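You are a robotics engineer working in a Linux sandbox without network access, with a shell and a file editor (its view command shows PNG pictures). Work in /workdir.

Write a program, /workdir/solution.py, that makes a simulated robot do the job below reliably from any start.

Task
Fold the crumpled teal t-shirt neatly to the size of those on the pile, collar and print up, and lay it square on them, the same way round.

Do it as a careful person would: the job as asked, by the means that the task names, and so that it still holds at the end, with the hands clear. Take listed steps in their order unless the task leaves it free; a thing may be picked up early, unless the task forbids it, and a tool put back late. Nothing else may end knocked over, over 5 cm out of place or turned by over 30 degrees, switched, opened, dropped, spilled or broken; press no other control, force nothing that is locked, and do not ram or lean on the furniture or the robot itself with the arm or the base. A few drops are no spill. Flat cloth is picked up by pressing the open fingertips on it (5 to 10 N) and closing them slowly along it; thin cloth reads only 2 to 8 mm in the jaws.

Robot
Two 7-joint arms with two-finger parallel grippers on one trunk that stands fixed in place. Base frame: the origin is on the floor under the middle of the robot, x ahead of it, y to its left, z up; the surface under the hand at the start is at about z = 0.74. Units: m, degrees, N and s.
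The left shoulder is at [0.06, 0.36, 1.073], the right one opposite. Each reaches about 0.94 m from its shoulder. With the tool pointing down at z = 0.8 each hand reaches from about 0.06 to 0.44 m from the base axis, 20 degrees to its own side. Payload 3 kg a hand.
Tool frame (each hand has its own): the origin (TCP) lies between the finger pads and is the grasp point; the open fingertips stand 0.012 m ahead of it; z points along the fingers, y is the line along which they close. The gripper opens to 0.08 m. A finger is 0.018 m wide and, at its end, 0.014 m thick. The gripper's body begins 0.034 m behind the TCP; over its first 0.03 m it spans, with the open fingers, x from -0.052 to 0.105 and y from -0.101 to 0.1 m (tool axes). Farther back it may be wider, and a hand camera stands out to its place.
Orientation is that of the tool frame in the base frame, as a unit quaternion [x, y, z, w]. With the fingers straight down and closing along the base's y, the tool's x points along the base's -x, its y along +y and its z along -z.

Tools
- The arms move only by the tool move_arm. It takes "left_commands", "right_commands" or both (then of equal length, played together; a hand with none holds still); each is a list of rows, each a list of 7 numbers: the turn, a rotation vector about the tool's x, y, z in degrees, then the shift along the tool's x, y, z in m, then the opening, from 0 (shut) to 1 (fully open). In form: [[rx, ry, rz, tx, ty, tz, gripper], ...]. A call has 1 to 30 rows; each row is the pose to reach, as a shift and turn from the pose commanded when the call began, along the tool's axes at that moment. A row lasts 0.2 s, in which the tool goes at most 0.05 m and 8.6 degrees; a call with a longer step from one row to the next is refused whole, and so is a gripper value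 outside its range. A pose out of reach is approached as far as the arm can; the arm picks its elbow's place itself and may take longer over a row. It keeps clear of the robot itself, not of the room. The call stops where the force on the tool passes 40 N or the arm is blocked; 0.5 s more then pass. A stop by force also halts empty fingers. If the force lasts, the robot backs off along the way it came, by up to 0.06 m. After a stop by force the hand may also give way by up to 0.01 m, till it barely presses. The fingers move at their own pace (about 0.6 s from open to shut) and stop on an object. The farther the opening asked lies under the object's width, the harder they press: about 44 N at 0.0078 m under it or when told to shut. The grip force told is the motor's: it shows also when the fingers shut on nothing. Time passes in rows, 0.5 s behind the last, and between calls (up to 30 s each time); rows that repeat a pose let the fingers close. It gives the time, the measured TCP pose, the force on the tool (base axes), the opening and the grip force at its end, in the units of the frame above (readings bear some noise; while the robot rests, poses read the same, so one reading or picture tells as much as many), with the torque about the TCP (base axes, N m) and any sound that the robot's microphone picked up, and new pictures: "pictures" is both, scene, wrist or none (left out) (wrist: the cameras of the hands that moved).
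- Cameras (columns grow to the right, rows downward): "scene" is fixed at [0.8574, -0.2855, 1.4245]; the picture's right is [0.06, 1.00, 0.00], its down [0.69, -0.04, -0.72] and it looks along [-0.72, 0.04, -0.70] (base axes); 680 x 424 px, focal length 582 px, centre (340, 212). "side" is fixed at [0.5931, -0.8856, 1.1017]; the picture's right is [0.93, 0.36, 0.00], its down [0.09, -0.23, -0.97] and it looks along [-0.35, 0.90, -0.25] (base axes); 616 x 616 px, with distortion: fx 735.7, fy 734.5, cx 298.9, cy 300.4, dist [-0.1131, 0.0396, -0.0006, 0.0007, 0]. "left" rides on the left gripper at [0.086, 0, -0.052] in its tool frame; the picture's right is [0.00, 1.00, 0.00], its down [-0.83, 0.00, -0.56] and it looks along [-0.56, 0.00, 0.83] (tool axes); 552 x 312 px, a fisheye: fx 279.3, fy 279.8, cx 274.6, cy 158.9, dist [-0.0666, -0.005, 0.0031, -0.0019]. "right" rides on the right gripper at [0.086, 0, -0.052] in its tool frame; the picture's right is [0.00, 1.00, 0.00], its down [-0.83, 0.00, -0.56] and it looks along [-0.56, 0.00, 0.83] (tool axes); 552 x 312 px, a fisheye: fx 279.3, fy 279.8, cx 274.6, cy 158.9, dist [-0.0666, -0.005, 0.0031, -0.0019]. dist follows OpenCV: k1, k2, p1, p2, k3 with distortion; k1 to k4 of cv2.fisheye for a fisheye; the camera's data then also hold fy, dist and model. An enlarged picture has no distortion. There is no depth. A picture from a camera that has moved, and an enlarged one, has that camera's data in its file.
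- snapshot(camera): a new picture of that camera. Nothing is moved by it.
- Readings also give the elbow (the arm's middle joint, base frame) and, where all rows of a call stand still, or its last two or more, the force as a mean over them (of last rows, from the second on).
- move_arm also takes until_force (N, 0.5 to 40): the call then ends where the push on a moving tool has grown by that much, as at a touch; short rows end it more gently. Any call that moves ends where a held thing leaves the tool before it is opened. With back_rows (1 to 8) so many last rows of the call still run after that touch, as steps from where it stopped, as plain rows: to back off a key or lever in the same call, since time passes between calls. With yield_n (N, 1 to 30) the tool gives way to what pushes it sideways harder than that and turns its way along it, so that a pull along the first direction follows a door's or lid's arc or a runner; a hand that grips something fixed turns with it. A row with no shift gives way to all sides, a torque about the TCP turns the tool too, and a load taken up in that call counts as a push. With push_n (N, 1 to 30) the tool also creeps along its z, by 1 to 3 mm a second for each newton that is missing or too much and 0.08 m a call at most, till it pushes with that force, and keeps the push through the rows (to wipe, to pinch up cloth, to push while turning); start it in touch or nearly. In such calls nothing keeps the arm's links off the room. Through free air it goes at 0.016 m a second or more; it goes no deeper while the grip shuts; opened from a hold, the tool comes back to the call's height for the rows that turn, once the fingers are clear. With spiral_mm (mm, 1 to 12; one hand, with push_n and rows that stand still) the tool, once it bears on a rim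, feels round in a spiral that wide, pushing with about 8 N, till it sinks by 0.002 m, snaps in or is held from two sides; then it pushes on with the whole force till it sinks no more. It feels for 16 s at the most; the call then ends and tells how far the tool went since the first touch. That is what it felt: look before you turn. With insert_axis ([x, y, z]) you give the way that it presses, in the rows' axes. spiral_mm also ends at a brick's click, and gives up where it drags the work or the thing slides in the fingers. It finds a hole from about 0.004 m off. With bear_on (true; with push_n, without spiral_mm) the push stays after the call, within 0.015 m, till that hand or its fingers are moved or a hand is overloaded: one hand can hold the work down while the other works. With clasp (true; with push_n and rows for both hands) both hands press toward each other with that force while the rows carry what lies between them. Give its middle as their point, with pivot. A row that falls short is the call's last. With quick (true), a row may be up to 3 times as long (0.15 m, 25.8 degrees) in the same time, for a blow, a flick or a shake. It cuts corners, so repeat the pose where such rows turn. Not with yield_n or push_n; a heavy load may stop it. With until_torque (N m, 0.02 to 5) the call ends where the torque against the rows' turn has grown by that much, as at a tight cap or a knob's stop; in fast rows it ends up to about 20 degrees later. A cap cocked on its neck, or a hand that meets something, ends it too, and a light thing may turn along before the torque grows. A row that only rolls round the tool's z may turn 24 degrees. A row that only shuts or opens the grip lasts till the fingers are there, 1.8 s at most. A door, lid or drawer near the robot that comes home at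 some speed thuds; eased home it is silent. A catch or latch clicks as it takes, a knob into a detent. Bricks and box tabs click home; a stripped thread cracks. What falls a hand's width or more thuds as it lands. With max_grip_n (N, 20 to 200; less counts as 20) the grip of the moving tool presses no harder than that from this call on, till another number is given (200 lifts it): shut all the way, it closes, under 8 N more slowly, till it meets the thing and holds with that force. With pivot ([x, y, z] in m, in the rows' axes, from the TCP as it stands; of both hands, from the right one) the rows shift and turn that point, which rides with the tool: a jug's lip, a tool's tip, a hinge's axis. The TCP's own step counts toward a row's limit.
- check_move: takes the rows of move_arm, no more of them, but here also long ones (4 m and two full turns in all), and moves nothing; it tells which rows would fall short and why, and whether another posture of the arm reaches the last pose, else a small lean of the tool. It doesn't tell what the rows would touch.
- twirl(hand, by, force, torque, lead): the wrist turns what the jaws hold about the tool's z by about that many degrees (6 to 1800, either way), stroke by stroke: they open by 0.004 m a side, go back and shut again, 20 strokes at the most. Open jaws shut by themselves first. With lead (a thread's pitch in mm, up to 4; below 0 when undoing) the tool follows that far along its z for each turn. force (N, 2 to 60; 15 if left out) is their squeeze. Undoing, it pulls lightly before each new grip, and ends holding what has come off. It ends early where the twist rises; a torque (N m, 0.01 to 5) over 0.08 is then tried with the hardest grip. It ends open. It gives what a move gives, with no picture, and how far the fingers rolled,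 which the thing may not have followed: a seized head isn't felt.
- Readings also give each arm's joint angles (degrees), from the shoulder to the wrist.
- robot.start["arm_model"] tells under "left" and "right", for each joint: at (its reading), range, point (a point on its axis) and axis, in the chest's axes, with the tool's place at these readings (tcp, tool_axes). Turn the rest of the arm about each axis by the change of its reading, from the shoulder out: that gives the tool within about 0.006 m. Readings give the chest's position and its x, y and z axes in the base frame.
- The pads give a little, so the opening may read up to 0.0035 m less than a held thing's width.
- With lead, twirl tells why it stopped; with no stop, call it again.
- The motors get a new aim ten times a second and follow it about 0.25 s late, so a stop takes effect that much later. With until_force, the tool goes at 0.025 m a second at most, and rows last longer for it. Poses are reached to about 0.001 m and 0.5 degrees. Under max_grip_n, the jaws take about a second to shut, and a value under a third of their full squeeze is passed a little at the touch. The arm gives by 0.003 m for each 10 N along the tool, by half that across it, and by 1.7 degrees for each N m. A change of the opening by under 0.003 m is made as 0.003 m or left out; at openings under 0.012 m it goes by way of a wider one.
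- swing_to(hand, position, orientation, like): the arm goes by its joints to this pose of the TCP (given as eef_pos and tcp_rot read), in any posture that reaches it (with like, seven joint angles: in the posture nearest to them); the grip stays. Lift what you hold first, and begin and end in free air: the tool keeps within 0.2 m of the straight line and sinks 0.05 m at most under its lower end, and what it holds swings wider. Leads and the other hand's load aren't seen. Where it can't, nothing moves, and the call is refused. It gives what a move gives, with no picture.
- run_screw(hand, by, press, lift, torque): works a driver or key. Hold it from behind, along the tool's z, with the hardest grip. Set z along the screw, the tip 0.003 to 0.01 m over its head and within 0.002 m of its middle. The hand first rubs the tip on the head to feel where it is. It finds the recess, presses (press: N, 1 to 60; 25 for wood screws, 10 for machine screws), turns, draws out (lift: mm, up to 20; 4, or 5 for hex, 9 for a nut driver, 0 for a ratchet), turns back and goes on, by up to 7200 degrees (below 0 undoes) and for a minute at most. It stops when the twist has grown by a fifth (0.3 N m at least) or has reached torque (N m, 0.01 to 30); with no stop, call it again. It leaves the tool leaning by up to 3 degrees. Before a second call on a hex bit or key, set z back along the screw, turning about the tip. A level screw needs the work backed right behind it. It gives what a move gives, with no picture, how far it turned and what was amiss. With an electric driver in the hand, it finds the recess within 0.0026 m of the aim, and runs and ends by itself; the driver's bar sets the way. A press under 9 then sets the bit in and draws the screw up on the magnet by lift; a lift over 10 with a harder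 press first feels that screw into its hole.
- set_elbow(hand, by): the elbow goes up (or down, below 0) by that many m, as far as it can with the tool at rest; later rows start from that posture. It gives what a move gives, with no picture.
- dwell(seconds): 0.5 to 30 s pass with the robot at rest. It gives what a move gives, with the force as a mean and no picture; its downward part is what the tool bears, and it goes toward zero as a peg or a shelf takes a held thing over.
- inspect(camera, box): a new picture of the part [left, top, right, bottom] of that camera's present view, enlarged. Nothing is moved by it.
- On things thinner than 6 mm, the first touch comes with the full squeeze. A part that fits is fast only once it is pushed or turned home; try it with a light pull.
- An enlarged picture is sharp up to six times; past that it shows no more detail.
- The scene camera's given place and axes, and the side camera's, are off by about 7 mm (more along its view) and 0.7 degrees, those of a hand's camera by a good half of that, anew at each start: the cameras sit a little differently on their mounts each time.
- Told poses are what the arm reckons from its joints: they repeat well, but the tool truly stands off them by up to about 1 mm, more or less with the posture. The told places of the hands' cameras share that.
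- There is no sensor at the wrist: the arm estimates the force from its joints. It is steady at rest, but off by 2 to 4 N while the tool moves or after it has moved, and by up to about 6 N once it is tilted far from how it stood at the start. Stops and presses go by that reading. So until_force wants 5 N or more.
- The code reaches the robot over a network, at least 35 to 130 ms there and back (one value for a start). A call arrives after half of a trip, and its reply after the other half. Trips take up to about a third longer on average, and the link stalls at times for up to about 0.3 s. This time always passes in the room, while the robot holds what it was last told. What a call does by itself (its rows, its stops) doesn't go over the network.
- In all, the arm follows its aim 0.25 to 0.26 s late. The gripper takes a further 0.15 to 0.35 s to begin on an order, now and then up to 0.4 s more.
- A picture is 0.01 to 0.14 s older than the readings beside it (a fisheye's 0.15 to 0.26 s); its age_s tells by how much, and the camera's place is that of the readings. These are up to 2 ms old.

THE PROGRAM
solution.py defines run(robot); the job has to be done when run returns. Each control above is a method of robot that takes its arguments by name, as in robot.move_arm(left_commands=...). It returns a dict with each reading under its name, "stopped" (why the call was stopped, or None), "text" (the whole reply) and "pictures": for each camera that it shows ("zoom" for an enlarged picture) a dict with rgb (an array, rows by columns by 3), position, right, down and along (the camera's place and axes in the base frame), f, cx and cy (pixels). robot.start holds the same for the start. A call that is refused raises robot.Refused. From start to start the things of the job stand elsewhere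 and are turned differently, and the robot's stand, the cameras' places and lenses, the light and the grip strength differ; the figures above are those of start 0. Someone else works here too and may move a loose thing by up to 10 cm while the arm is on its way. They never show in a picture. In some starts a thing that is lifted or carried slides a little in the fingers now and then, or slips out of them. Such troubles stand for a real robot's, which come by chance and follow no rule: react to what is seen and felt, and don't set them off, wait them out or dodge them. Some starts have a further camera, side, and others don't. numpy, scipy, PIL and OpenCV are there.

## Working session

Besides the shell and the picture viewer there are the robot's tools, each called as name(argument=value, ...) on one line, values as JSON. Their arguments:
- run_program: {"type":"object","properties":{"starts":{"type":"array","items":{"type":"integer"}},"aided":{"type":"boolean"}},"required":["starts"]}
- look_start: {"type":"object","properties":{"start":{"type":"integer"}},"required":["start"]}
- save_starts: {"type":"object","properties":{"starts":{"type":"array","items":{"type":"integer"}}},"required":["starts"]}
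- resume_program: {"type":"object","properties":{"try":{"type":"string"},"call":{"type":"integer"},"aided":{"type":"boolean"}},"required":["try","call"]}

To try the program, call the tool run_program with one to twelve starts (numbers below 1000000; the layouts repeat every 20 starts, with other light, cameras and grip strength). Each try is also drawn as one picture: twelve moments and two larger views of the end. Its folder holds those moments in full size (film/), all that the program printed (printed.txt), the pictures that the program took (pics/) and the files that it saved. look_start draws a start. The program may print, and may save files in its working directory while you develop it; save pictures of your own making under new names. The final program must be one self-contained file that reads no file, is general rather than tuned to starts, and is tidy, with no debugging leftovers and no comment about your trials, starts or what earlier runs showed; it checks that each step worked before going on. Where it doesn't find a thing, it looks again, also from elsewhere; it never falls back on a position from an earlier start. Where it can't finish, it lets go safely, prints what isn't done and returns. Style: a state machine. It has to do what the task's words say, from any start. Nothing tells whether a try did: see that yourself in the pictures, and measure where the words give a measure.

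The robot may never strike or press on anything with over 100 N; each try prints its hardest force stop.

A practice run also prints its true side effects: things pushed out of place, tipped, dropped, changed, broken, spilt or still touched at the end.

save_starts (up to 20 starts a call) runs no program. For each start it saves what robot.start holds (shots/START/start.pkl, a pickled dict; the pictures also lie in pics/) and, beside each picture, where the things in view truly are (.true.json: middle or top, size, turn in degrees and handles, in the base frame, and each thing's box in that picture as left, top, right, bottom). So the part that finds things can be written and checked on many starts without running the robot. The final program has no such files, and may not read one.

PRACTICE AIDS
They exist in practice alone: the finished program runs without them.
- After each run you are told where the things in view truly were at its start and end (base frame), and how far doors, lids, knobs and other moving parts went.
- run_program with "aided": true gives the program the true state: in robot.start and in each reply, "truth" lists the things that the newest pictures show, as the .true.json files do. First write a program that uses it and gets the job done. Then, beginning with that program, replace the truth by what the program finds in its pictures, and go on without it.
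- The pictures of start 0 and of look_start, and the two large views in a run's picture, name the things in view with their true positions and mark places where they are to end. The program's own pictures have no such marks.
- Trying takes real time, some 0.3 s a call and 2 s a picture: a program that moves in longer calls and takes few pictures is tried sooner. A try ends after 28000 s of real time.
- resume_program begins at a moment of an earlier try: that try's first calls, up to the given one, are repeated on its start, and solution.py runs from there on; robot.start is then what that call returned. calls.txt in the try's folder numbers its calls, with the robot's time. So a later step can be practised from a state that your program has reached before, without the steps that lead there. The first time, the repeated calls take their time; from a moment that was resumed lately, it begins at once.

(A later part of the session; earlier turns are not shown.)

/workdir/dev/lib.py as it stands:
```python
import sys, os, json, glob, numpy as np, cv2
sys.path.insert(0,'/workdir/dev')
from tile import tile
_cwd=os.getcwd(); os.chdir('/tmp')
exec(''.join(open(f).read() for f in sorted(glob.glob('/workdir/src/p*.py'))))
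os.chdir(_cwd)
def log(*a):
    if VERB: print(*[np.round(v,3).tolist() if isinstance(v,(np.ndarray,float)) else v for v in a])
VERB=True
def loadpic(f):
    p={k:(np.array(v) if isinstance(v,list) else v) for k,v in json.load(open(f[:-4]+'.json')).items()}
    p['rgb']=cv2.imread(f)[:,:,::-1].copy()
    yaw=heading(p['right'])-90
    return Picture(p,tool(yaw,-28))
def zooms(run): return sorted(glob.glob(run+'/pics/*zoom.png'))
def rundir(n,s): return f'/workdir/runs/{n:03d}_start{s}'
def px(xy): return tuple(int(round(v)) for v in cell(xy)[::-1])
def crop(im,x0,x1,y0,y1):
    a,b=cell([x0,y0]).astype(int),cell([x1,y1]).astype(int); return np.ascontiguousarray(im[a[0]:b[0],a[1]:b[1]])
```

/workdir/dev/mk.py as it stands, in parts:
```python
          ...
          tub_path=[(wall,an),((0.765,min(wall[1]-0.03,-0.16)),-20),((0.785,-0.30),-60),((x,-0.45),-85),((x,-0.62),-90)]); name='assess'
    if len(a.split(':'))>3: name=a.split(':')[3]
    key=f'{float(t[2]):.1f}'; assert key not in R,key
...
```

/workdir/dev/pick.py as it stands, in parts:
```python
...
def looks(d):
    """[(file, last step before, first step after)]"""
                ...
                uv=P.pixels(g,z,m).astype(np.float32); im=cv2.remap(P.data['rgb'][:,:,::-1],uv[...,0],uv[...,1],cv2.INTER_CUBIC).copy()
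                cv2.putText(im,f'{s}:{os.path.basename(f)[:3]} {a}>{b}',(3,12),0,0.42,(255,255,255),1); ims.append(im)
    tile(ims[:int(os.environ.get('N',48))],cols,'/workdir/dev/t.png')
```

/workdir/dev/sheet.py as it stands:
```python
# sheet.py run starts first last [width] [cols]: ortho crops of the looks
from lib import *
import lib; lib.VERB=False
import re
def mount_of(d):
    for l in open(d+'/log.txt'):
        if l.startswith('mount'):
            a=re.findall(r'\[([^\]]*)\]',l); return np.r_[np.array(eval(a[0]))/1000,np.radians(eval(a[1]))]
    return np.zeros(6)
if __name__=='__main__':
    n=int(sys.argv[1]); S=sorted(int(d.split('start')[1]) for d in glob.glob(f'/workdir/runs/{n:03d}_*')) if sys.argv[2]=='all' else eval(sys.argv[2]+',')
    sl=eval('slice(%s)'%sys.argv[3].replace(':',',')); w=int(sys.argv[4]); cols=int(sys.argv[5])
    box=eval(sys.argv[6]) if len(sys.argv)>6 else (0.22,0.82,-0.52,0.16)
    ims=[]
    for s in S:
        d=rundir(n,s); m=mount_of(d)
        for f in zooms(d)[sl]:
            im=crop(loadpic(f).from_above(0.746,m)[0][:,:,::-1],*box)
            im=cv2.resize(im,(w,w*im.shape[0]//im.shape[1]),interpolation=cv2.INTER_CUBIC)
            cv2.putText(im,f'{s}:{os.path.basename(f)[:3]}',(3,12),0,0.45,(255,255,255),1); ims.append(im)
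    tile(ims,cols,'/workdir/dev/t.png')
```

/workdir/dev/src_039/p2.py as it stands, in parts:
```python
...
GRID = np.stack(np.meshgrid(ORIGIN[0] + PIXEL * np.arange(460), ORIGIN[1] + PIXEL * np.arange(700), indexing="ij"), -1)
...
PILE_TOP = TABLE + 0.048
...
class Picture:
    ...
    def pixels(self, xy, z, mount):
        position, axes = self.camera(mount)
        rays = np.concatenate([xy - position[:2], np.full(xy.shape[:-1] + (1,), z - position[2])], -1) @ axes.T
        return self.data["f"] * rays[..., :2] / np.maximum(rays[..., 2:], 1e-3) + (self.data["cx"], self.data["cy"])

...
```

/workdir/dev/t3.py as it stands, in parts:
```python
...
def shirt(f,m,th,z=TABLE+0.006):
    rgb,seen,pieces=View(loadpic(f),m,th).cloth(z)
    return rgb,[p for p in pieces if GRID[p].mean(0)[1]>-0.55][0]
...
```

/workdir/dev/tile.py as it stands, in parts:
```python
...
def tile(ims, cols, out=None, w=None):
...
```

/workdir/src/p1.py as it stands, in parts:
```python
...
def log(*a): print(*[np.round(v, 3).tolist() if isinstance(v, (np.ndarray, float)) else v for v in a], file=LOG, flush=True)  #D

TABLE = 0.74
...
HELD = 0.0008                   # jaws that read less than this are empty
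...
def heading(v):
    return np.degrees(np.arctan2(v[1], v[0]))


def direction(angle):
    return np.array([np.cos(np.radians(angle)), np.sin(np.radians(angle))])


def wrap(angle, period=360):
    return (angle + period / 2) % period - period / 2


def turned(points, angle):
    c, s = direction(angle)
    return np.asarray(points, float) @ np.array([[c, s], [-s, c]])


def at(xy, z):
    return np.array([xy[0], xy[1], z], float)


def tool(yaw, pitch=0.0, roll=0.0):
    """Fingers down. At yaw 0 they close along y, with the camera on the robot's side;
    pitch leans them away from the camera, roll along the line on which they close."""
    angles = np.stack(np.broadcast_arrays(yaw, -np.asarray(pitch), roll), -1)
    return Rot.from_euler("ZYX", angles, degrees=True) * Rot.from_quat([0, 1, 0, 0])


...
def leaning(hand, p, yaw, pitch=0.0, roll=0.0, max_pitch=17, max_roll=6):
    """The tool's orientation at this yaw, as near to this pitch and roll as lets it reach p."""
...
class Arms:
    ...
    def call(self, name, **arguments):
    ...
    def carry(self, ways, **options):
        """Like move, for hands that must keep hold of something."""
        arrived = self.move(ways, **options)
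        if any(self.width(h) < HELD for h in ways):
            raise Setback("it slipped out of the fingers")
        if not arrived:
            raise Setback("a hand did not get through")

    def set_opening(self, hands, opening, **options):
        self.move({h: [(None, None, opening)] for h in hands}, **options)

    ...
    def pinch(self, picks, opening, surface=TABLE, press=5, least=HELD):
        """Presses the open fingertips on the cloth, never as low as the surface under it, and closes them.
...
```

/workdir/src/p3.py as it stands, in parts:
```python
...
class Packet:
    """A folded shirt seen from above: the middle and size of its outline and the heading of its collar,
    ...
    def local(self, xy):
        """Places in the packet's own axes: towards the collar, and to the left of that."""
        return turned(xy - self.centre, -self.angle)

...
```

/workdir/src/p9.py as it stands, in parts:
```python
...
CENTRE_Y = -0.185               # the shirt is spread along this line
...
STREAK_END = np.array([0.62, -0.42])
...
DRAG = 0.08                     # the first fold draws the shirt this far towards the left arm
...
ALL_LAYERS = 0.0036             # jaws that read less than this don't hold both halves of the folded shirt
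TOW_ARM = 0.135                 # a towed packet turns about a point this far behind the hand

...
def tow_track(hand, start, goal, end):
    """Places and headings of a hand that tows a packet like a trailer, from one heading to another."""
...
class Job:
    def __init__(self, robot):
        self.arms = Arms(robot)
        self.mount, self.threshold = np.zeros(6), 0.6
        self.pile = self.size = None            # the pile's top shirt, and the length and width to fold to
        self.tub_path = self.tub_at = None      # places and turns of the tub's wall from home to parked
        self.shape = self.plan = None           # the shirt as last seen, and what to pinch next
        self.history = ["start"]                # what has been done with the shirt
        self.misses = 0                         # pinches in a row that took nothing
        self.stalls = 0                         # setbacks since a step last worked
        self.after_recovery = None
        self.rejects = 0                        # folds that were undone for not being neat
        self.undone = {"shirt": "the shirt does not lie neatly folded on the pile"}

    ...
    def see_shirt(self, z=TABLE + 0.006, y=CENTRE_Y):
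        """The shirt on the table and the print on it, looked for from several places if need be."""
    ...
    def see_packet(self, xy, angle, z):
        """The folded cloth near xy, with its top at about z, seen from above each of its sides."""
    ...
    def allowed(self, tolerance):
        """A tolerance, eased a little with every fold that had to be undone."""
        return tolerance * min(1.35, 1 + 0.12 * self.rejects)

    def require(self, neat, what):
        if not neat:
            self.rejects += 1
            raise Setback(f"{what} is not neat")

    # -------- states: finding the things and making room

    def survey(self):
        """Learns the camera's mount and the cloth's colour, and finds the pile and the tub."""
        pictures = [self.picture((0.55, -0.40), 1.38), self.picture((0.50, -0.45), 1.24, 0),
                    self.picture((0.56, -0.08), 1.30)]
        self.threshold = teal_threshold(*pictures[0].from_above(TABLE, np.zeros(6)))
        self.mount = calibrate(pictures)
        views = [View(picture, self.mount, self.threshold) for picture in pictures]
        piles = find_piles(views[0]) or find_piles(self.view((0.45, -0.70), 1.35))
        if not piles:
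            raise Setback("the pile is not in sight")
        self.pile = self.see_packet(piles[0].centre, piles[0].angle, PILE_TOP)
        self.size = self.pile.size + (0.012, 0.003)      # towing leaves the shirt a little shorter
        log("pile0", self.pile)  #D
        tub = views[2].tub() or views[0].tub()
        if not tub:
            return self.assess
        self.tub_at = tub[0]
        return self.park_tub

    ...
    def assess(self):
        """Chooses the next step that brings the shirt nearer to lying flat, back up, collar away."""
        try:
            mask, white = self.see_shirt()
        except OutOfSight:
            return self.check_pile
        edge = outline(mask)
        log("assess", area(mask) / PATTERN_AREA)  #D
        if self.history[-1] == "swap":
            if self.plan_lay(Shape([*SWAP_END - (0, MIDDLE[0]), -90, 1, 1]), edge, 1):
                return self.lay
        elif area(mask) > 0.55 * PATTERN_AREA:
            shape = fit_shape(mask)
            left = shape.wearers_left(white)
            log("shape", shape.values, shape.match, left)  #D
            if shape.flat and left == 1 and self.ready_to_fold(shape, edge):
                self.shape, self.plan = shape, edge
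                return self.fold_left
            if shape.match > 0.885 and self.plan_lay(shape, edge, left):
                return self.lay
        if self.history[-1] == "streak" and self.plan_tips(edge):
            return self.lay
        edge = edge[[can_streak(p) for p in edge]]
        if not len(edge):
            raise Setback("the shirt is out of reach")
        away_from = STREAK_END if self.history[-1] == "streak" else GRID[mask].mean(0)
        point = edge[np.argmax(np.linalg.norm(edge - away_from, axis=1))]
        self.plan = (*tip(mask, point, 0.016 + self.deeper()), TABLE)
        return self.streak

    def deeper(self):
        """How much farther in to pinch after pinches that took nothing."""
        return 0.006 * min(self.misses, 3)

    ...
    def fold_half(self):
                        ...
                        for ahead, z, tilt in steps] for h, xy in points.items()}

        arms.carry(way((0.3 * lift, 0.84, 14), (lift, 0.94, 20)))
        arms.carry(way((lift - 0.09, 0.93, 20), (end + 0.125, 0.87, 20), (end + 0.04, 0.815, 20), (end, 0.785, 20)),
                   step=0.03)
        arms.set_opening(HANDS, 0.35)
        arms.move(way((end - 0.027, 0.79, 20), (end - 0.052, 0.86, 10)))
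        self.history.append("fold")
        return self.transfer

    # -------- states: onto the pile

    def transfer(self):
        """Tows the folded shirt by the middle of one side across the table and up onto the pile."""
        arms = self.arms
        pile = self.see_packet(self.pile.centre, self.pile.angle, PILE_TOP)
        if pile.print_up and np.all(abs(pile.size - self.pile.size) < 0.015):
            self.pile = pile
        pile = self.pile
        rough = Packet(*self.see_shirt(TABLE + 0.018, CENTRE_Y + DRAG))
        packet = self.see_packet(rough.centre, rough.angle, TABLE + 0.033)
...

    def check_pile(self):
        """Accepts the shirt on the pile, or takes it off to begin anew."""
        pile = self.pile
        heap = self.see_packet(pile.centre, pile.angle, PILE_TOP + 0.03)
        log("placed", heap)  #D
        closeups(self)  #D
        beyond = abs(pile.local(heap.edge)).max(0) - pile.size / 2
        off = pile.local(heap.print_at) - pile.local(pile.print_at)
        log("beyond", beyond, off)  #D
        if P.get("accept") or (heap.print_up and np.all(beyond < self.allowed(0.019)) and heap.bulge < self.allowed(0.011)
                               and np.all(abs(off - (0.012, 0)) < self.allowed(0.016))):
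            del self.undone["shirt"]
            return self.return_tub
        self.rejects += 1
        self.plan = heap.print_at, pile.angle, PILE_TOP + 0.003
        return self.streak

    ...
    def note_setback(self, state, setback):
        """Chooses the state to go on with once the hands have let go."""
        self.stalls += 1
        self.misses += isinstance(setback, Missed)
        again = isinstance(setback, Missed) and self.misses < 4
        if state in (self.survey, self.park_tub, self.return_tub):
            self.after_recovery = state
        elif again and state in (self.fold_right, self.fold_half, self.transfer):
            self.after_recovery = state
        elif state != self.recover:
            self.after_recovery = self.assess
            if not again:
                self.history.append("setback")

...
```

View /workdir/dev/t.png

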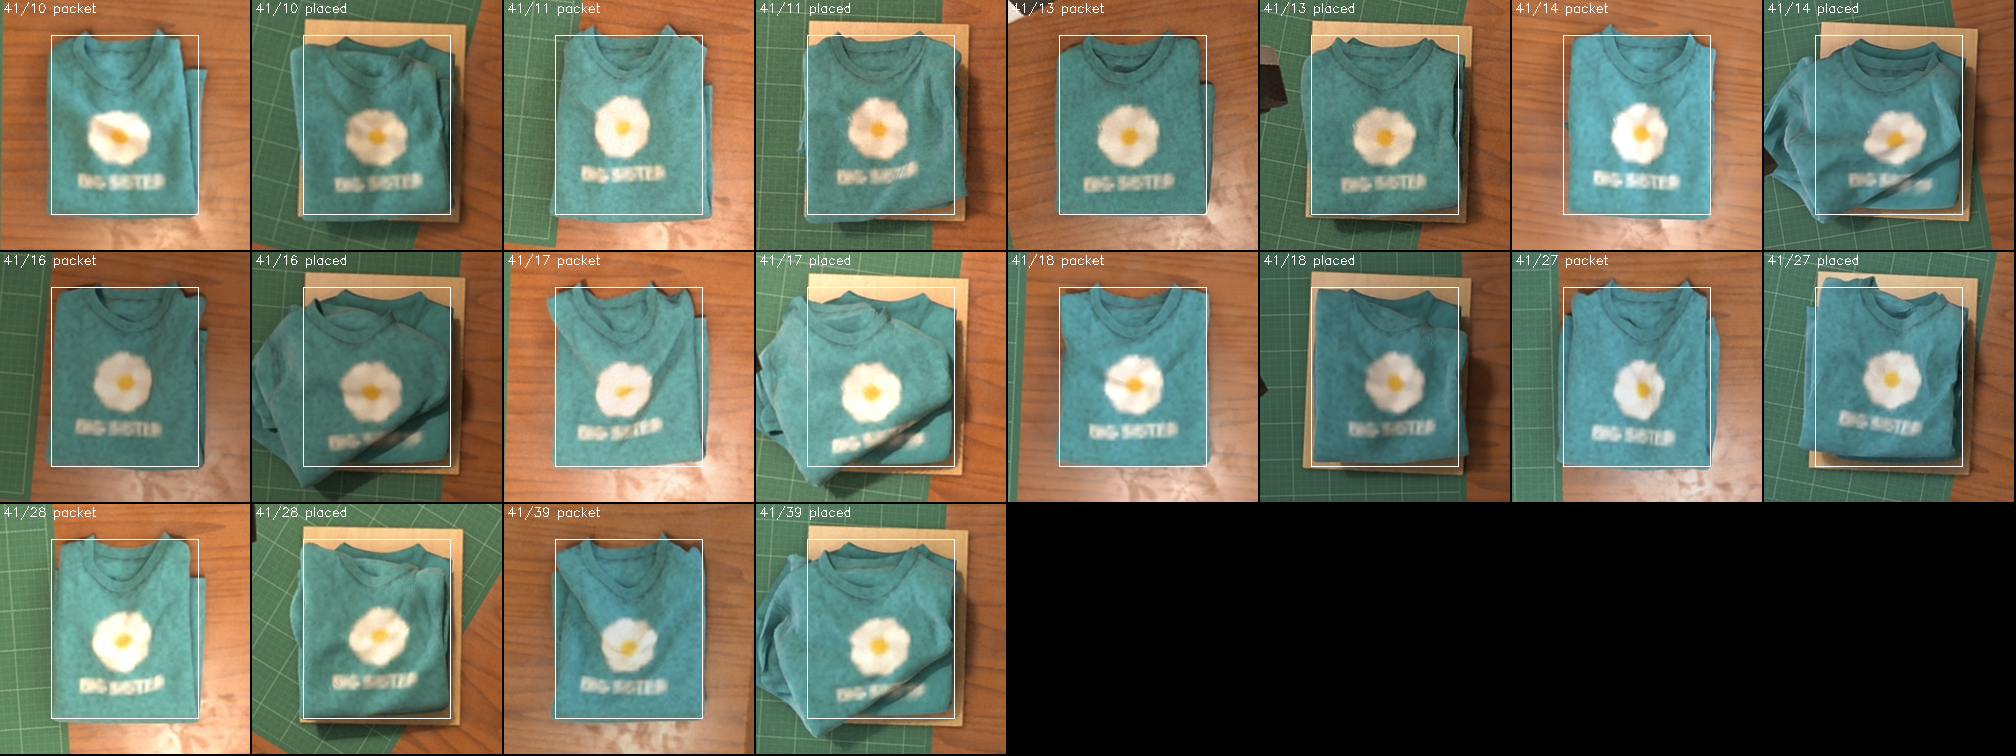

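```bash
cd /workdir/dev; cat > tw.py <<'EOF'
# tw.py runs: one line per tow
import sys,glob,re
for n in sys.argv[1].split(','):
  for d in sorted(glob.glob(f'/workdir/runs/{int(n):03d}_*'),key=lambda d:int(d.split('start')[1])):
    on=False
    for l in open(d+'/log.txt'):
        if l.startswith('packet '): pk=re.search(r'(\d\.\d+x\S+)',l)[1]
        if l.startswith('tow '): on=True; o=[]; c=None
        elif on and 'move_arm' in l:
            g=re.search(r'\[(\d+)\].*r:\[.*, (\S+)\] F\[.*, (\S+)\] w(\S+)',l); c=c or int(g[1])-2
            o.append((float(g[2]),int(g[3]),float(g[4])))
        elif on and l.startswith(('==','SETB')):
            on=False; k=next(i for i,v in enumerate(o) if v[2]<20)
            print(f"\n{n}/{d.split('start')[1]}@{c} {pk} press z{1e3*o[k-1][0]:.0f} F{o[k-1][1]-o[0][1]} shut z{1e3*o[k][0]:.0f} F{o[k][1]} w",[v[2] for v in o[k:] if v[2]<20],end=' ')
        if l.startswith('beyond'): print(l.strip(),end='')
print()
EOF
python3 tw.py 39,41
```

```text
39/0@409 0.218x0.177 press z758 F5 shut z760 F8 w [4.8, 4.4, 4.4, 4.4] beyond [0.007, 0.011] [0.012, -0.0]
39/1@223 0.222x0.185 press z760 F8 shut z760 F8 w [0.0] 
39/1@247 0.222x0.177 press z760 F6 shut z761 F5 w [3.7, 3.5] 
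39/1@422 0.216x0.189 press z761 F7 shut z762 F10 w [4.8, 4.6] 
39/2@215 0.222x0.180 press z761 F6 shut z762 F6 w [2.4, 2.4, 2.1, 2.1] beyond [0.01, 0.024] [0.006, 0.026]
39/3@323 0.218x0.184 press z760 F6 shut z762 F10 w [5.9, 5.1, 5.1, 5.1] beyond [0.006, 0.008] [0.005, -0.002]
39/4@165 0.232x0.188 press z762 F7 shut z764 F7 w [3.4, 3.1, 3.1, 3.1] beyond [0.013, 0.067] [0.002, 0.012]
39/5@290 0.213x0.186 press z758 F4 shut z759 F6 w [4.5, 4.3, 4.3, 4.3] beyond [-0.006, 0.018] [0.008, 0.007]
39/6@177 0.208x0.180 press z759 F5 shut z760 F8 w [4.9, 4.6, 4.2, 4.2] beyond [-0.002, 0.018] [0.009, -0.008]
39/7@271 0.216x0.188 press z759 F5 shut z760 F8 w [5.7, 4.8] 
39/9@309 0.220x0.178 press z758 F5 shut z760 F8 w [5.3, 5.0, 5.0, 5.0] beyond [-0.003, 0.008] [0.017, 0.004]
39/15@201 0.223x0.196 press z758 F5 shut z759 F7 w [5.8, 5.5, 5.5, 5.2] beyond [0.002, 0.016] [0.015, -0.004]
39/19@239 0.221x0.198 press z759 F6 shut z760 F8 w [4.6, 4.0, 4.0, 4.0] 
41/10@216 0.222x0.184 press z759 F7 shut z761 F8 w [3.7, 3.4, 3.1, 3.1] beyond [0.01, 0.013] [0.005, -0.003]
41/11@202 0.233x0.190 press z758 F5 shut z759 F6 w [5.9, 5.6, 5.6, 5.6] beyond [0.01, 0.011] [0.016, 0.002]
41/13@182 0.218x0.185 press z759 F7 shut z760 F10 w [6.2, 5.7, 5.4, 5.4] beyond [0.001, 0.012] [0.005, -0.001]
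41/14@202 0.228x0.172 press z762 F11 shut z762 F14 w [3.6, 3.6, 3.6, 3.6] beyond [0.001, 0.074] [0.003, -0.007]
41/16@182 0.217x0.183 press z759 F8 shut z760 F9 w [3.3] 
41/16@206 0.219x0.180 press z760 F6 shut z760 F7 w [3.0] 
41/16@415 0.222x0.185 press z762 F11 shut z763 F13 w [3.6, 3.3, 3.3, 3.3] beyond [0.01, 0.058] [0.006, 0.005]
41/17@282 0.225x0.184 press z760 F7 shut z761 F11 w [3.6, 3.3, 3.3, 3.3] beyond [0.009, 0.048] [0.004, 0.009]
41/17@528 0.219x0.181 press z758 F5 shut z759 F7 w [3.6, 3.3, 3.3, 3.3] beyond [0.012, 0.042] [0.004, 0.009]
41/18@182 0.221x0.188 press z760 F9 shut z760 F9 w [4.8, 4.4, 4.4, 4.4] beyond [0.008, 0.018] [-0.002, -0.003]
41/18@612 0.215x0.185 press z758 F5 shut z759 F9 w [4.1, 4.1, 4.1, 4.1] beyond [-0.005, 0.009] [0.014, -0.009]
41/27@385 0.224x0.192 press z760 F7 shut z761 F9 w [3.9, 3.5, 3.4, 3.4] beyond [0.008, 0.016] [0.018, -0.002]
41/28@232 0.226x0.179 press z758 F9 shut z760 F12 w [4.8, 4.6, 4.6, 4.6] beyond [0.003, 0.011] [0.026, -0.015]
41/28@527 0.222x0.178 press z759 F9 shut z760 F10 w [4.7, 4.3, 4.3, 4.2] beyond [-0.002, 0.016] [0.011, -0.003]
41/39@232 0.222x0.182 press z758 F6 shut z759 F6 w [3.9, 3.6, 3.6, 3.6] beyond [0.014, 0.045] [0.002, 0.0]
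```

```bash
cd /workdir/dev; grep -hE "^(shape|streak|ends|assess)" ../runs/041_start12/log.txt | sed -n '24,44p' | cut -c1-110; cat > /tmp/sel.py <<'EOF'
import sys; sys.path.insert(0,'/workdir/dev')
from pick import *
ims=[]; w=190; box=(0.28,0.82,-0.52,0.14)
for s in (12,14,18,21):
    d=rundir(41,s); m=mount_of(d); L=[x for x in looks(d)]
    k=[i for i,x in enumerate(L) if x[1]=='streak' and i>12][0]
    for f,a,b in L[k:k+10]:
        P=loadpic(f); q=(box[3]-box[2])/w
        g=np.stack(np.meshgrid(np.arange(box[0],box[1],q),np.arange(box[2],box[3],q),indexing='ij'),-1)
        uv=P.pixels(g,0.746,m).astype(np.float32); im=cv2.remap(P.data['rgb'][:,:,::-1],uv[...,0],uv[...,1],cv2.INTER_CUBIC).copy()
        cv2.putText(im,f'{s}:{os.path.basename(f)[:3]} {a}>{b}',(3,12),0,0.42,(255,255,255),1); ims.append(im)
tile(ims,10,'/workdir/dev/t.png')
EOF
python3 /tmp/sel.py
```

```text
streak [0.694, 0.037] 69.441
assess 0.414
ends [0.51, -0.014] [0.632, -0.478] 0.48
assess 0.572
shape [0.707, -0.164, 50.123, 0.973, 0.989, -4.024, -0.012] 0.943 None
streak [0.679, -0.418] -62.276
assess 0.316
ends [0.374, -0.012] [0.624, -0.436] 0.492
assess 0.457
streak [0.69, -0.416] -77.101
assess 0.352
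ends [0.41, 0.014] [0.616, -0.438] 0.497
assess 0.426
streak [0.692, -0.415] -74.685
assess 0.275
ends [0.412, 0.01] [0.616, -0.44] 0.494
assess 0.404
streak [0.699, -0.419] -70.354
assess 0.263
ends [0.38, 0.01] [0.62, -0.434] 0.505
assess 0.412
```

View /workdir/dev/t.png

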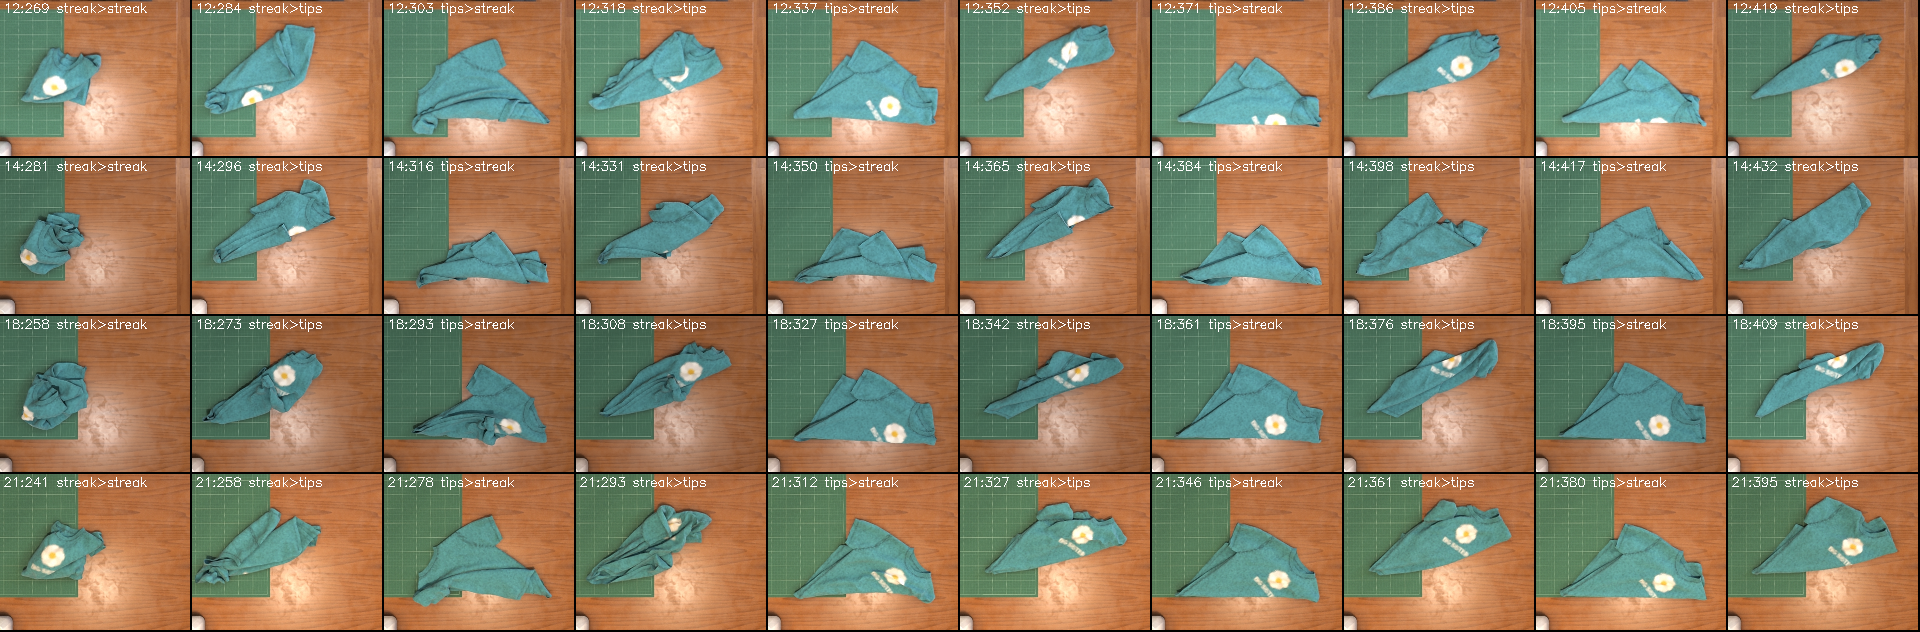

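```bash
cd /workdir/dev; grep -hE "^(streak|ends)" ../runs/041_start28/log.txt | sed -n '3,17p' | cut -c1-110 | paste - - ; python3 pick.py 41 '^(28|17|39|16):streak>(streak|tips)' 190 10 '(0.28,0.82,-0.52,0.14)'
```

```text
streak [0.473, -0.722] 33.024	ends [0.44, -0.268] [0.668, -0.408] 0.268
streak [0.452, -0.279] 137.992	ends [0.434, -0.104] [0.64, -0.452] 0.404
streak [0.443, -0.117] 125.167	ends [0.546, -0.106] [0.614, -0.49] 0.39
streak [0.45, -0.161] 113.026	ends [0.452, -0.114] [0.644, -0.456] 0.392
streak [0.457, -0.129] 107.965	ends [0.482, -0.088] [0.654, -0.49] 0.437
streak [0.484, -0.104] 98.082	ends [0.48, -0.064] [0.644, -0.46] 0.429
streak [0.489, -0.078] 122.305	ends [0.39, -0.072] [0.666, -0.478] 0.491
```

View /workdir/dev/t.png

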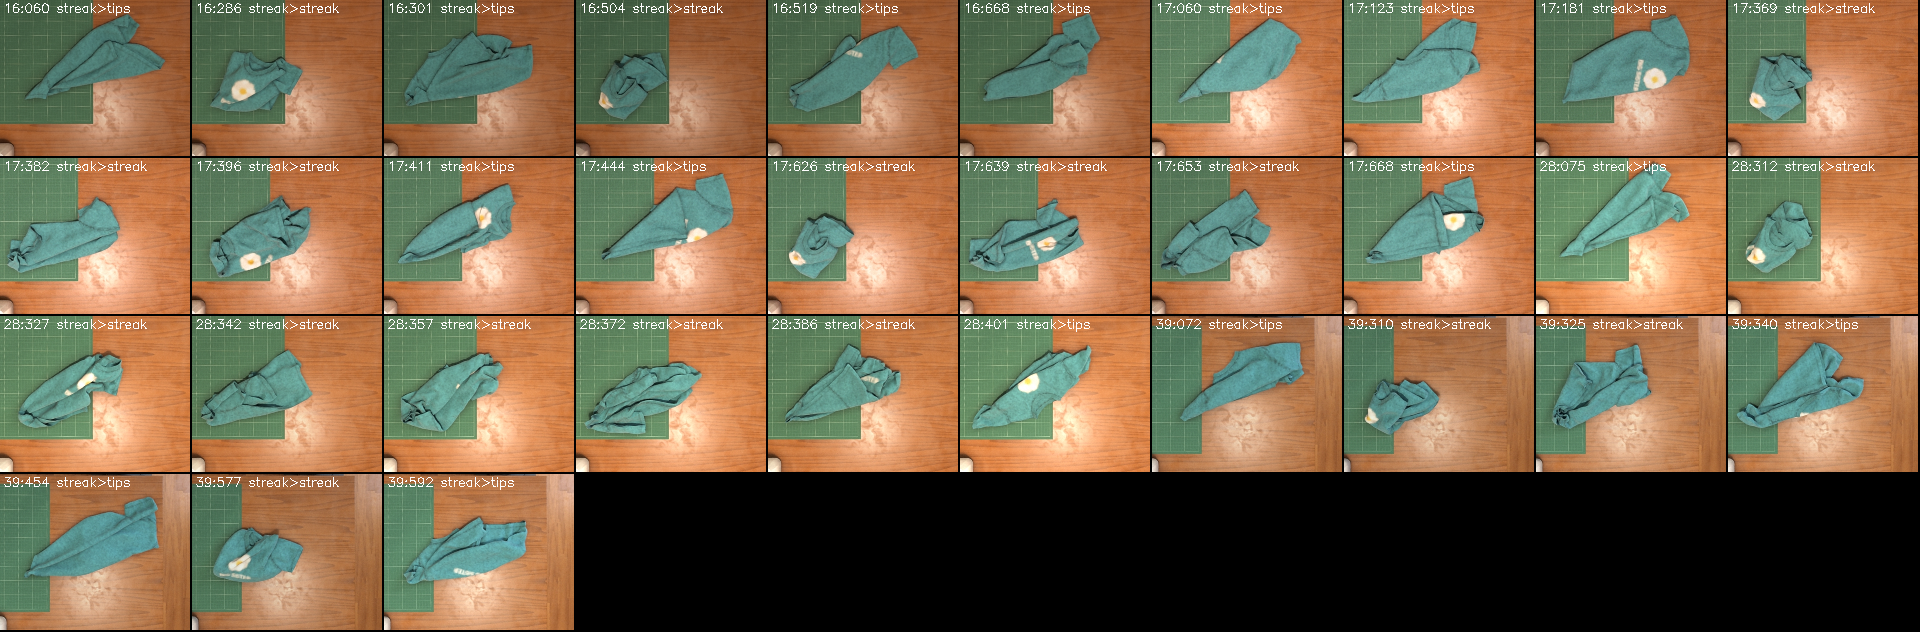

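```bash
cd /workdir; cat > dev/ed.py <<'EOF'
def edit(p,*pairs):
    p='/workdir/src/'+p; s=open(p).read()
    for a,b in pairs:
        assert s.count(a)==1,(p,s.count(a),a)
        s=s.replace(a,b)
    open(p,'w').write(s)
def between(p,a,b,new):
    p='/workdir/src/'+p; s=open(p).read(); i=s.index(a); j=s.index(b,i+1) if b else len(s)
    open(p,'w').write(s[:i]+new+s[j:])
EOF
cd dev; python3 - <<'EOF'
from ed import *
edit('p9.py',
('''        away_from = STREAK_END if self.history[-1] == "streak" else GRID[mask].mean(0)
''','''        away_from = {"streak": STREAK_END, "tips": (2.0, CENTRE_Y)}.get(self.history[-1], GRID[mask].mean(0))
'''),
('self.pile.size + (0.012, 0.003)      # towing leaves the shirt a little shorter','self.pile.size + (0.006, 0.003)'),
('return self.transfer\n','return self.check_packet\n'),
('self.fold_half, self.transfer):\n            self.after_recovery = state\n','self.fold_half):\n            self.after_recovery = state\n        elif again and state == self.tow:\n            self.after_recovery = self.check_packet\n'),
('''        self.rejects += 1
        self.plan = heap.print_at, pile.angle, PILE_TOP + 0.003
        return self.streak
''','''        return self.undo(heap.print_at, pile.angle, PILE_TOP + 0.003)

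    def undo(self, print_at, angle, surface):
        """Plans to shake out a shirt that is not neat, by its collar."""
        self.rejects += 1
        self.plan = print_at + 0.085 * direction(angle), angle, surface
        return self.streak
'''),
('''        self.shape = self.plan = None ''','''        self.packet = None                      # the folded shirt on the table
        self.shape = self.plan = None '''),
)
between('p9.py','    def transfer(self):','    def check_pile(self):','''    def check_packet(self):
        """Looks at the pile once more, and at the folded shirt."""
        pile = self.see_packet(self.pile.centre, self.pile.angle, PILE_TOP)
        if pile.print_up and np.all(abs(pile.size - self.pile.size) < 0.015):
            self.pile = pile
        rough = Packet(*self.see_shirt(TABLE + 0.018, CENTRE_Y + DRAG))
        packet = self.packet = self.see_packet(rough.centre, rough.angle, TABLE + 0.033)
        log("pile", self.pile); log("packet", packet)  #D
        self.require(packet.print_up, "the folded shirt")
        if P.get("accept") or (packet.fill > 0.88 and packet.bulge < self.allowed(0.009)
                and np.all(abs(packet.size - self.size) < self.allowed(0.015))
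                and abs(packet.local(packet.print_at)[1]) < self.allowed(0.015)):
            if P.get("air"): return self.air  #D
            return self.tow
        return self.undo(packet.print_at, packet.angle, TABLE)

    def air(self):  #D
        arms, pile, packet = self.arms, self.pile, self.packet  #D
        L = packet.size[0] / 2; inset = P.get("inset", 0.012)  #D
        xy = packet.centre - (L - inset) * direction(packet.angle); yaw = wrap(packet.angle - 90)  #D
        log("tow", xy, yaw)  #D
        arms.pinch({"right": (xy, tool(yaw, 0, 6))}, 0.55, press=7)  #D
        d = direction(packet.angle); e = direction(pile.angle); y2 = pile.angle - 90  #D
        arms.carry({"right": [(at(xy + 0.04 * d, 0.86), tool(yaw, 0, 6)), (at(xy + 0.15 * d, 0.98), tool(yaw)), (at(xy + 0.16 * d, 1.05),),  #D
                              (at(pile.centre + 0.13 * e + (0, 0.1), 1.05), tool((yaw + y2) / 2 - 60)), (at(pile.centre + 0.13 * e, 1.05), tool(y2))]}, step=0.03)  #D
        arms.call("dwell", seconds=1.0); arms.call("snapshot", camera="right")  #D
        arms.carry({"right": [(at(pile.centre + s * e, PILE_TOP + z), tool(y2, 0, r)) for s, z, r in  #D
                              ((0.12, 0.215, 0), (0.06, 0.18, 8), (-0.03, 0.115, 20), (-L + 0.03, 0.065, 20), (-L + inset + 0.004, 0.04, 20))]}, step=0.02)  #D
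        arms.set_opening(["right"], 0.6)  #D
        self.history.append("tow")  #D
        return self.check_pile  #D

    def tow(self):
        """Tows the folded shirt by one side across the table and up onto the pile."""
        arms, pile, packet = self.arms, self.pile, self.packet
        hold = np.array([P.get("px", -0.06), P.get("inset", 0.012) + self.deeper() - packet.size[1] / 2])
        pull = heading(hold - (-0.013, 0))
        xy, end = packet.centre + turned(hold, packet.angle), wrap(pile.angle + pull + 90) - 90
        log("tow", xy, pull, end)  #D
        arms.pinch({"right": (xy, tool(packet.angle, 0, 6))}, P.get("open", 0.55), press=7, least=P.get("least", HELD))
        goal = pile.centre + turned(hold, pile.angle) - P.get("slack", 0.004) * direction(end)
        places, headings = tow_track(xy, packet.angle + pull, goal - 0.01 * direction(end), end)
        gone = np.cumsum(np.linalg.norm(np.diff(places, axis=0, prepend=[xy]), axis=1))
        heights = np.interp(gone[-1] - gone, (0, 0.06, 0.235, 0.32, 0.42, 0.5),
                            (PILE_TOP + 0.077, PILE_TOP + 0.087, PILE_TOP + 0.08, 0.82, 0.79, 0.778))
        rolls = np.interp(gone, (0, 0.2), (6, 20))
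        poses = [*zip(np.c_[places, heights], headings, rolls), (at(goal, PILE_TOP + 0.04), end, rolls[-1])]
        arms.carry({"right": [(p, leaning("right", p, a - pull, roll=roll, max_roll=20)) for p, a, roll in poses]},
                   step=0.03)
        arms.set_opening(["right"], 0.6)
        self.history.append("tow")
        return self.check_pile

''')
edit('p9.py',('TOW_ARM = 0.135 ','TOW_ARM = 0.145 '))
EOF
sed -i "s/    if len(a.split(':'))>3: name=a.split(':')\[3\]/    if name=='transfer': name='check_packet'\n&/" mk.py
python3 mk.py 41:14:185 41:18:165 41:17:265 -- 'P.update(accept=1,air=1)' 'STOP=lambda j,n: n in("return_tub","recover")'
```

```text
41:14:185 move_arm 382.3 check_packet
41:18:165 move_arm 320.8 check_packet
41:17:265 move_arm 534.5 check_packet
```

resume_program(try="041_start14", call=185, aided=true)

```text
start 14: the program ran to its end; ended at 448 s after 41 calls; force stops 0; side effects: none; picture: runs/042_start14/film.png
truly, at the start (base frame, m): teal t-shirt middle [0.453, -0.391, 0.772], its own corners (two of the hem, then the upper outer ends) [[0.374, -0.395, 0.741], [0.446, -0.386, 0.741], [0.503, -0.489, 0.741], [0.398, -0.314, 0.741]], the middle of its top edge [0.537, -0.413, 0.745], 20% lying open; washing tub middle [0.622, -0.07, 0.775], turned -12.0 degrees
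truly, at the end (base frame, m): teal t-shirt middle [0.491, -0.799, 0.807], its own corners (two of the hem, then the upper outer ends) [[0.589, -0.776, 0.807], [0.536, -0.829, 0.796], [0.501, -0.831, 0.81], [0.625, -0.737, 0.76]], the middle of its top edge [0.585, -0.826, 0.789], 26% lying open; folded t-shirt middle [0.489, -0.799, 0.777], turned -101.0 degrees; folded t-shirt middle [0.499, -0.801, 0.756], turned -104.0 degrees; pile board middle [0.495, -0.795, 0.743], turned -102.0 degrees; washing tub middle [0.882, -0.618, 0.775], turned -90.0 degrees
```

```bash
cd /workdir/dev; sed -i 's/air=1/air=0/' ../solution.py
```

```text
(no output)
```

resume_program(try="041_start14", call=185, aided=true)

```text
start 14: the program ran to its end; ended at 444 s after 38 calls; force stops 0; side effects: none; picture: runs/043_start14/film.png
truly, at the start (base frame, m): teal t-shirt middle [0.453, -0.391, 0.772], its own corners (two of the hem, then the upper outer ends) [[0.374, -0.395, 0.741], [0.446, -0.386, 0.741], [0.503, -0.489, 0.741], [0.398, -0.314, 0.741]], the middle of its top edge [0.537, -0.413, 0.745], 20% lying open; washing tub middle [0.622, -0.07, 0.775], turned -12.0 degrees
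truly, at the end (base frame, m): teal t-shirt middle [0.471, -0.788, 0.805], its own corners (two of the hem, then the upper outer ends) [[0.56, -0.771, 0.799], [0.517, -0.846, 0.792], [0.484, -0.834, 0.811], [0.493, -0.691, 0.794]], the middle of its top edge [0.584, -0.817, 0.789], 28% lying open; folded t-shirt middle [0.489, -0.799, 0.777], turned -101.0 degrees; folded t-shirt middle [0.499, -0.801, 0.756], turned -104.0 degrees; pile board middle [0.495, -0.795, 0.743], turned -102.0 degrees; washing tub middle [0.882, -0.618, 0.775], turned -90.0 degrees
```

```bash
cd /workdir/dev; python3 tw.py 42,43; python3 fin.py 42,43 330 4 pt12
```

```text
42/14@202 0.229x0.170 press z757 F-1 shut z757 F2 w [4.6, 4.3, 4.3, 4.3] beyond [0.011, 0.005] [-0.011, -0.012]
43/14@202 0.229x0.172 press z759 F5 shut z760 F6 w [4.6, 4.0, 4.0] beyond [0.011, 0.016] [0.001, -0.006]
42/14 c[0.539, -0.09] a-173.2 0.229x0.170 fill0.92 print[-0.029, -0.002] b4 h0.759,0.765 
   before mid[-14, 0] neck[109, -11] hem[[69, 13], [51, -50]] corners[[92, -95], [104, 85], [-111, 89], [-115, -86]] top0.779 
   after  mid[3, -1] neck[100, -13] hem[[96, 37], [53, -24]] corners[[-112, -66], [84, -98], [123, 91], [-82, 55]] top0.841 pile [1, -2] [1, -2]
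43/14 c[0.539, -0.091] a-173.1 0.229x0.172 fill0.91 print[-0.029, -0.002] b6 h0.759,0.765 
   before mid[-14, -1] neck[109, -12] hem[[69, 12], [51, -52]] corners[[92, -96], [104, 84], [-111, 88], [-115, -87]] top0.779 
   after  mid[-17, 5] neck[99, -2] hem[[67, 39], [39, -43]] corners[[-94, -97], [109, -55], [90, 103], [-122, 74]] top0.838 pile [3, -3] [3, -3]
```

View /workdir/dev/t.png

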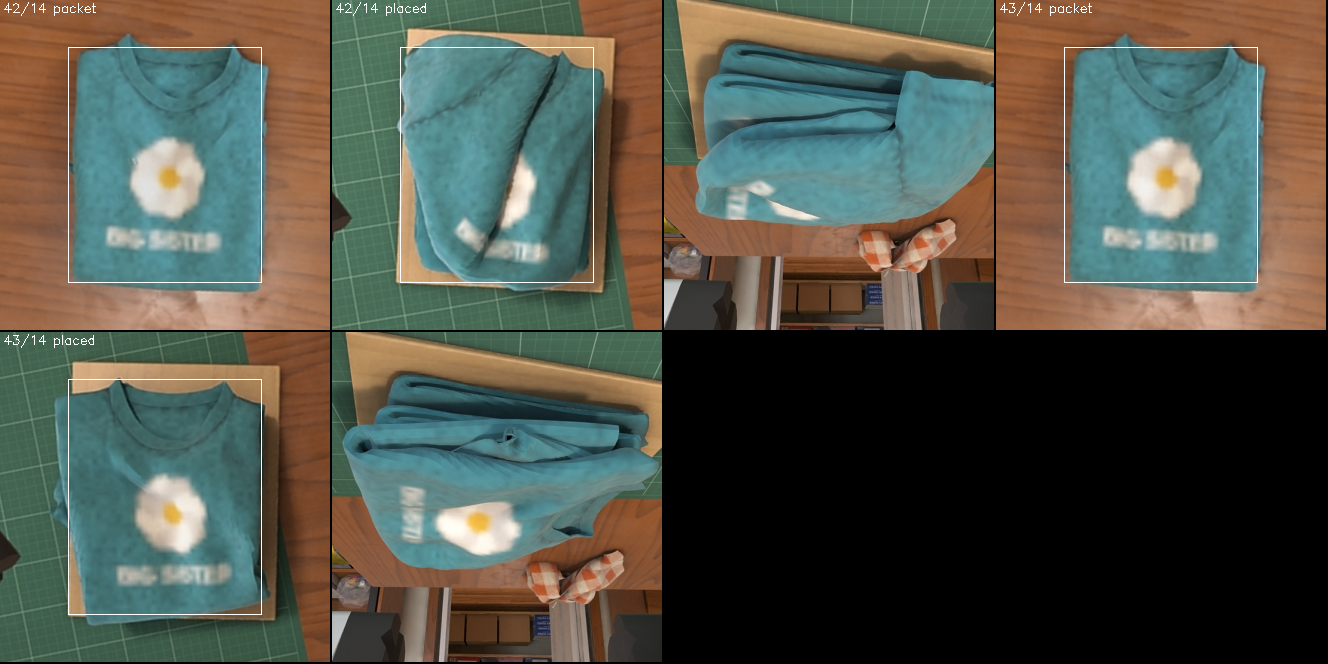

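```bash
cd /workdir; ls; ls dev | head -80; wc -l src/*.py; cat dev/mk.py
```

```text
dev
pics
runs
shots
solution.py
src
start0
all.py
base0.py
base1.py
e1.py
e2.py
e3.py
e4.py
ed.py
fin.py
folds.py
last.sh
lg.sh
lib.py
m0.png
m1.png
m2.png
m3.png
mat.py
mk.py
mont.py
ov.py
pick.py
pio.py
pk.py
rd.py
sheet.py
src_024
src_038
src_039
summ.py
sv.py
t.png
t1.png
t1.py
t2.py
t3.py
t4.py
t5.py
tile.py
tw.py
vis0.py
  308 src/p1.py
  226 src/p2.py
  183 src/p3.py
   23 src/p8.py
  528 src/p9.py
 1268 total
# mk.py [run:start:call ...] [-- python lines]: builds solution.py with resume states
from lib import *
import re, base64, pickle
from sheet import mount_of
args=sys.argv[1:]; extra=[]
if '--' in args: extra=args[args.index('--')+1:]; args=args[:args.index('--')]
R={}
for a in args:
    run,s,call=map(int,a.split(':')[:3]); d=rundir(run,s); L=open(d+'/log.txt').read()
    t=re.search(r'\[%d\] (\w+) \S+ t=([\d.]+)'%call,L)
    if os.path.exists(d+'/states.pkl'):
        f=open(d+'/states.pkl','rb'); st=[]
        while True:
            try: st.append(pickle.load(f))
            except EOFError: break
        _,name,vals=[x for x in st if x[0]<=call][-1]
    else:
        m=mount_of(d); P=loadpic(zooms(d)[0]); thr=teal_threshold(*P.from_above(TABLE,np.zeros(6)))
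        rgb,_,pieces=View(P,m,thr).cloth(PILE_TOP); pile=min((Packet(rgb,p) for p in pieces),key=lambda p:p.centre[1])
        g=re.search(r'^tub (\[.*?\]) (\S+) (\S+) (\S+)',L,re.M); c=np.array(eval(g[1])); an,le,wi=map(float,g.groups()[1:])
        wall=c+turned([0,-wi/2+0.004],an); x=max(0.775,pile.centre[0]+0.21)
        vals=dict(mount=m,threshold=thr,pile=('obj','Packet',pile.__dict__),hem_x=float(re.search(r'hem_x (\S+)',L)[1]),tub_home=(c,an,le,wi),
          tub_path=[(wall,an),((0.765,min(wall[1]-0.03,-0.16)),-20),((0.785,-0.30),-60),((x,-0.45),-85),((x,-0.62),-90)]); name='assess'
    if name=='transfer': name='check_packet'
    if len(a.split(':'))>3: name=a.split(':')[3]
    key=f'{float(t[2]):.1f}'; assert key not in R,key
    R[key]=base64.b64encode(pickle.dumps((call,name,vals),protocol=4)).decode(); print(a,t[1],key,name)
src=''.join(open(f).read() for f in sorted(glob.glob('/workdir/src/p*.py')))
open('/workdir/solution.py','w').write(src+f'RESUME = {R!r}  #D\n'+''.join(l+'  #D\n' for l in extra))
```

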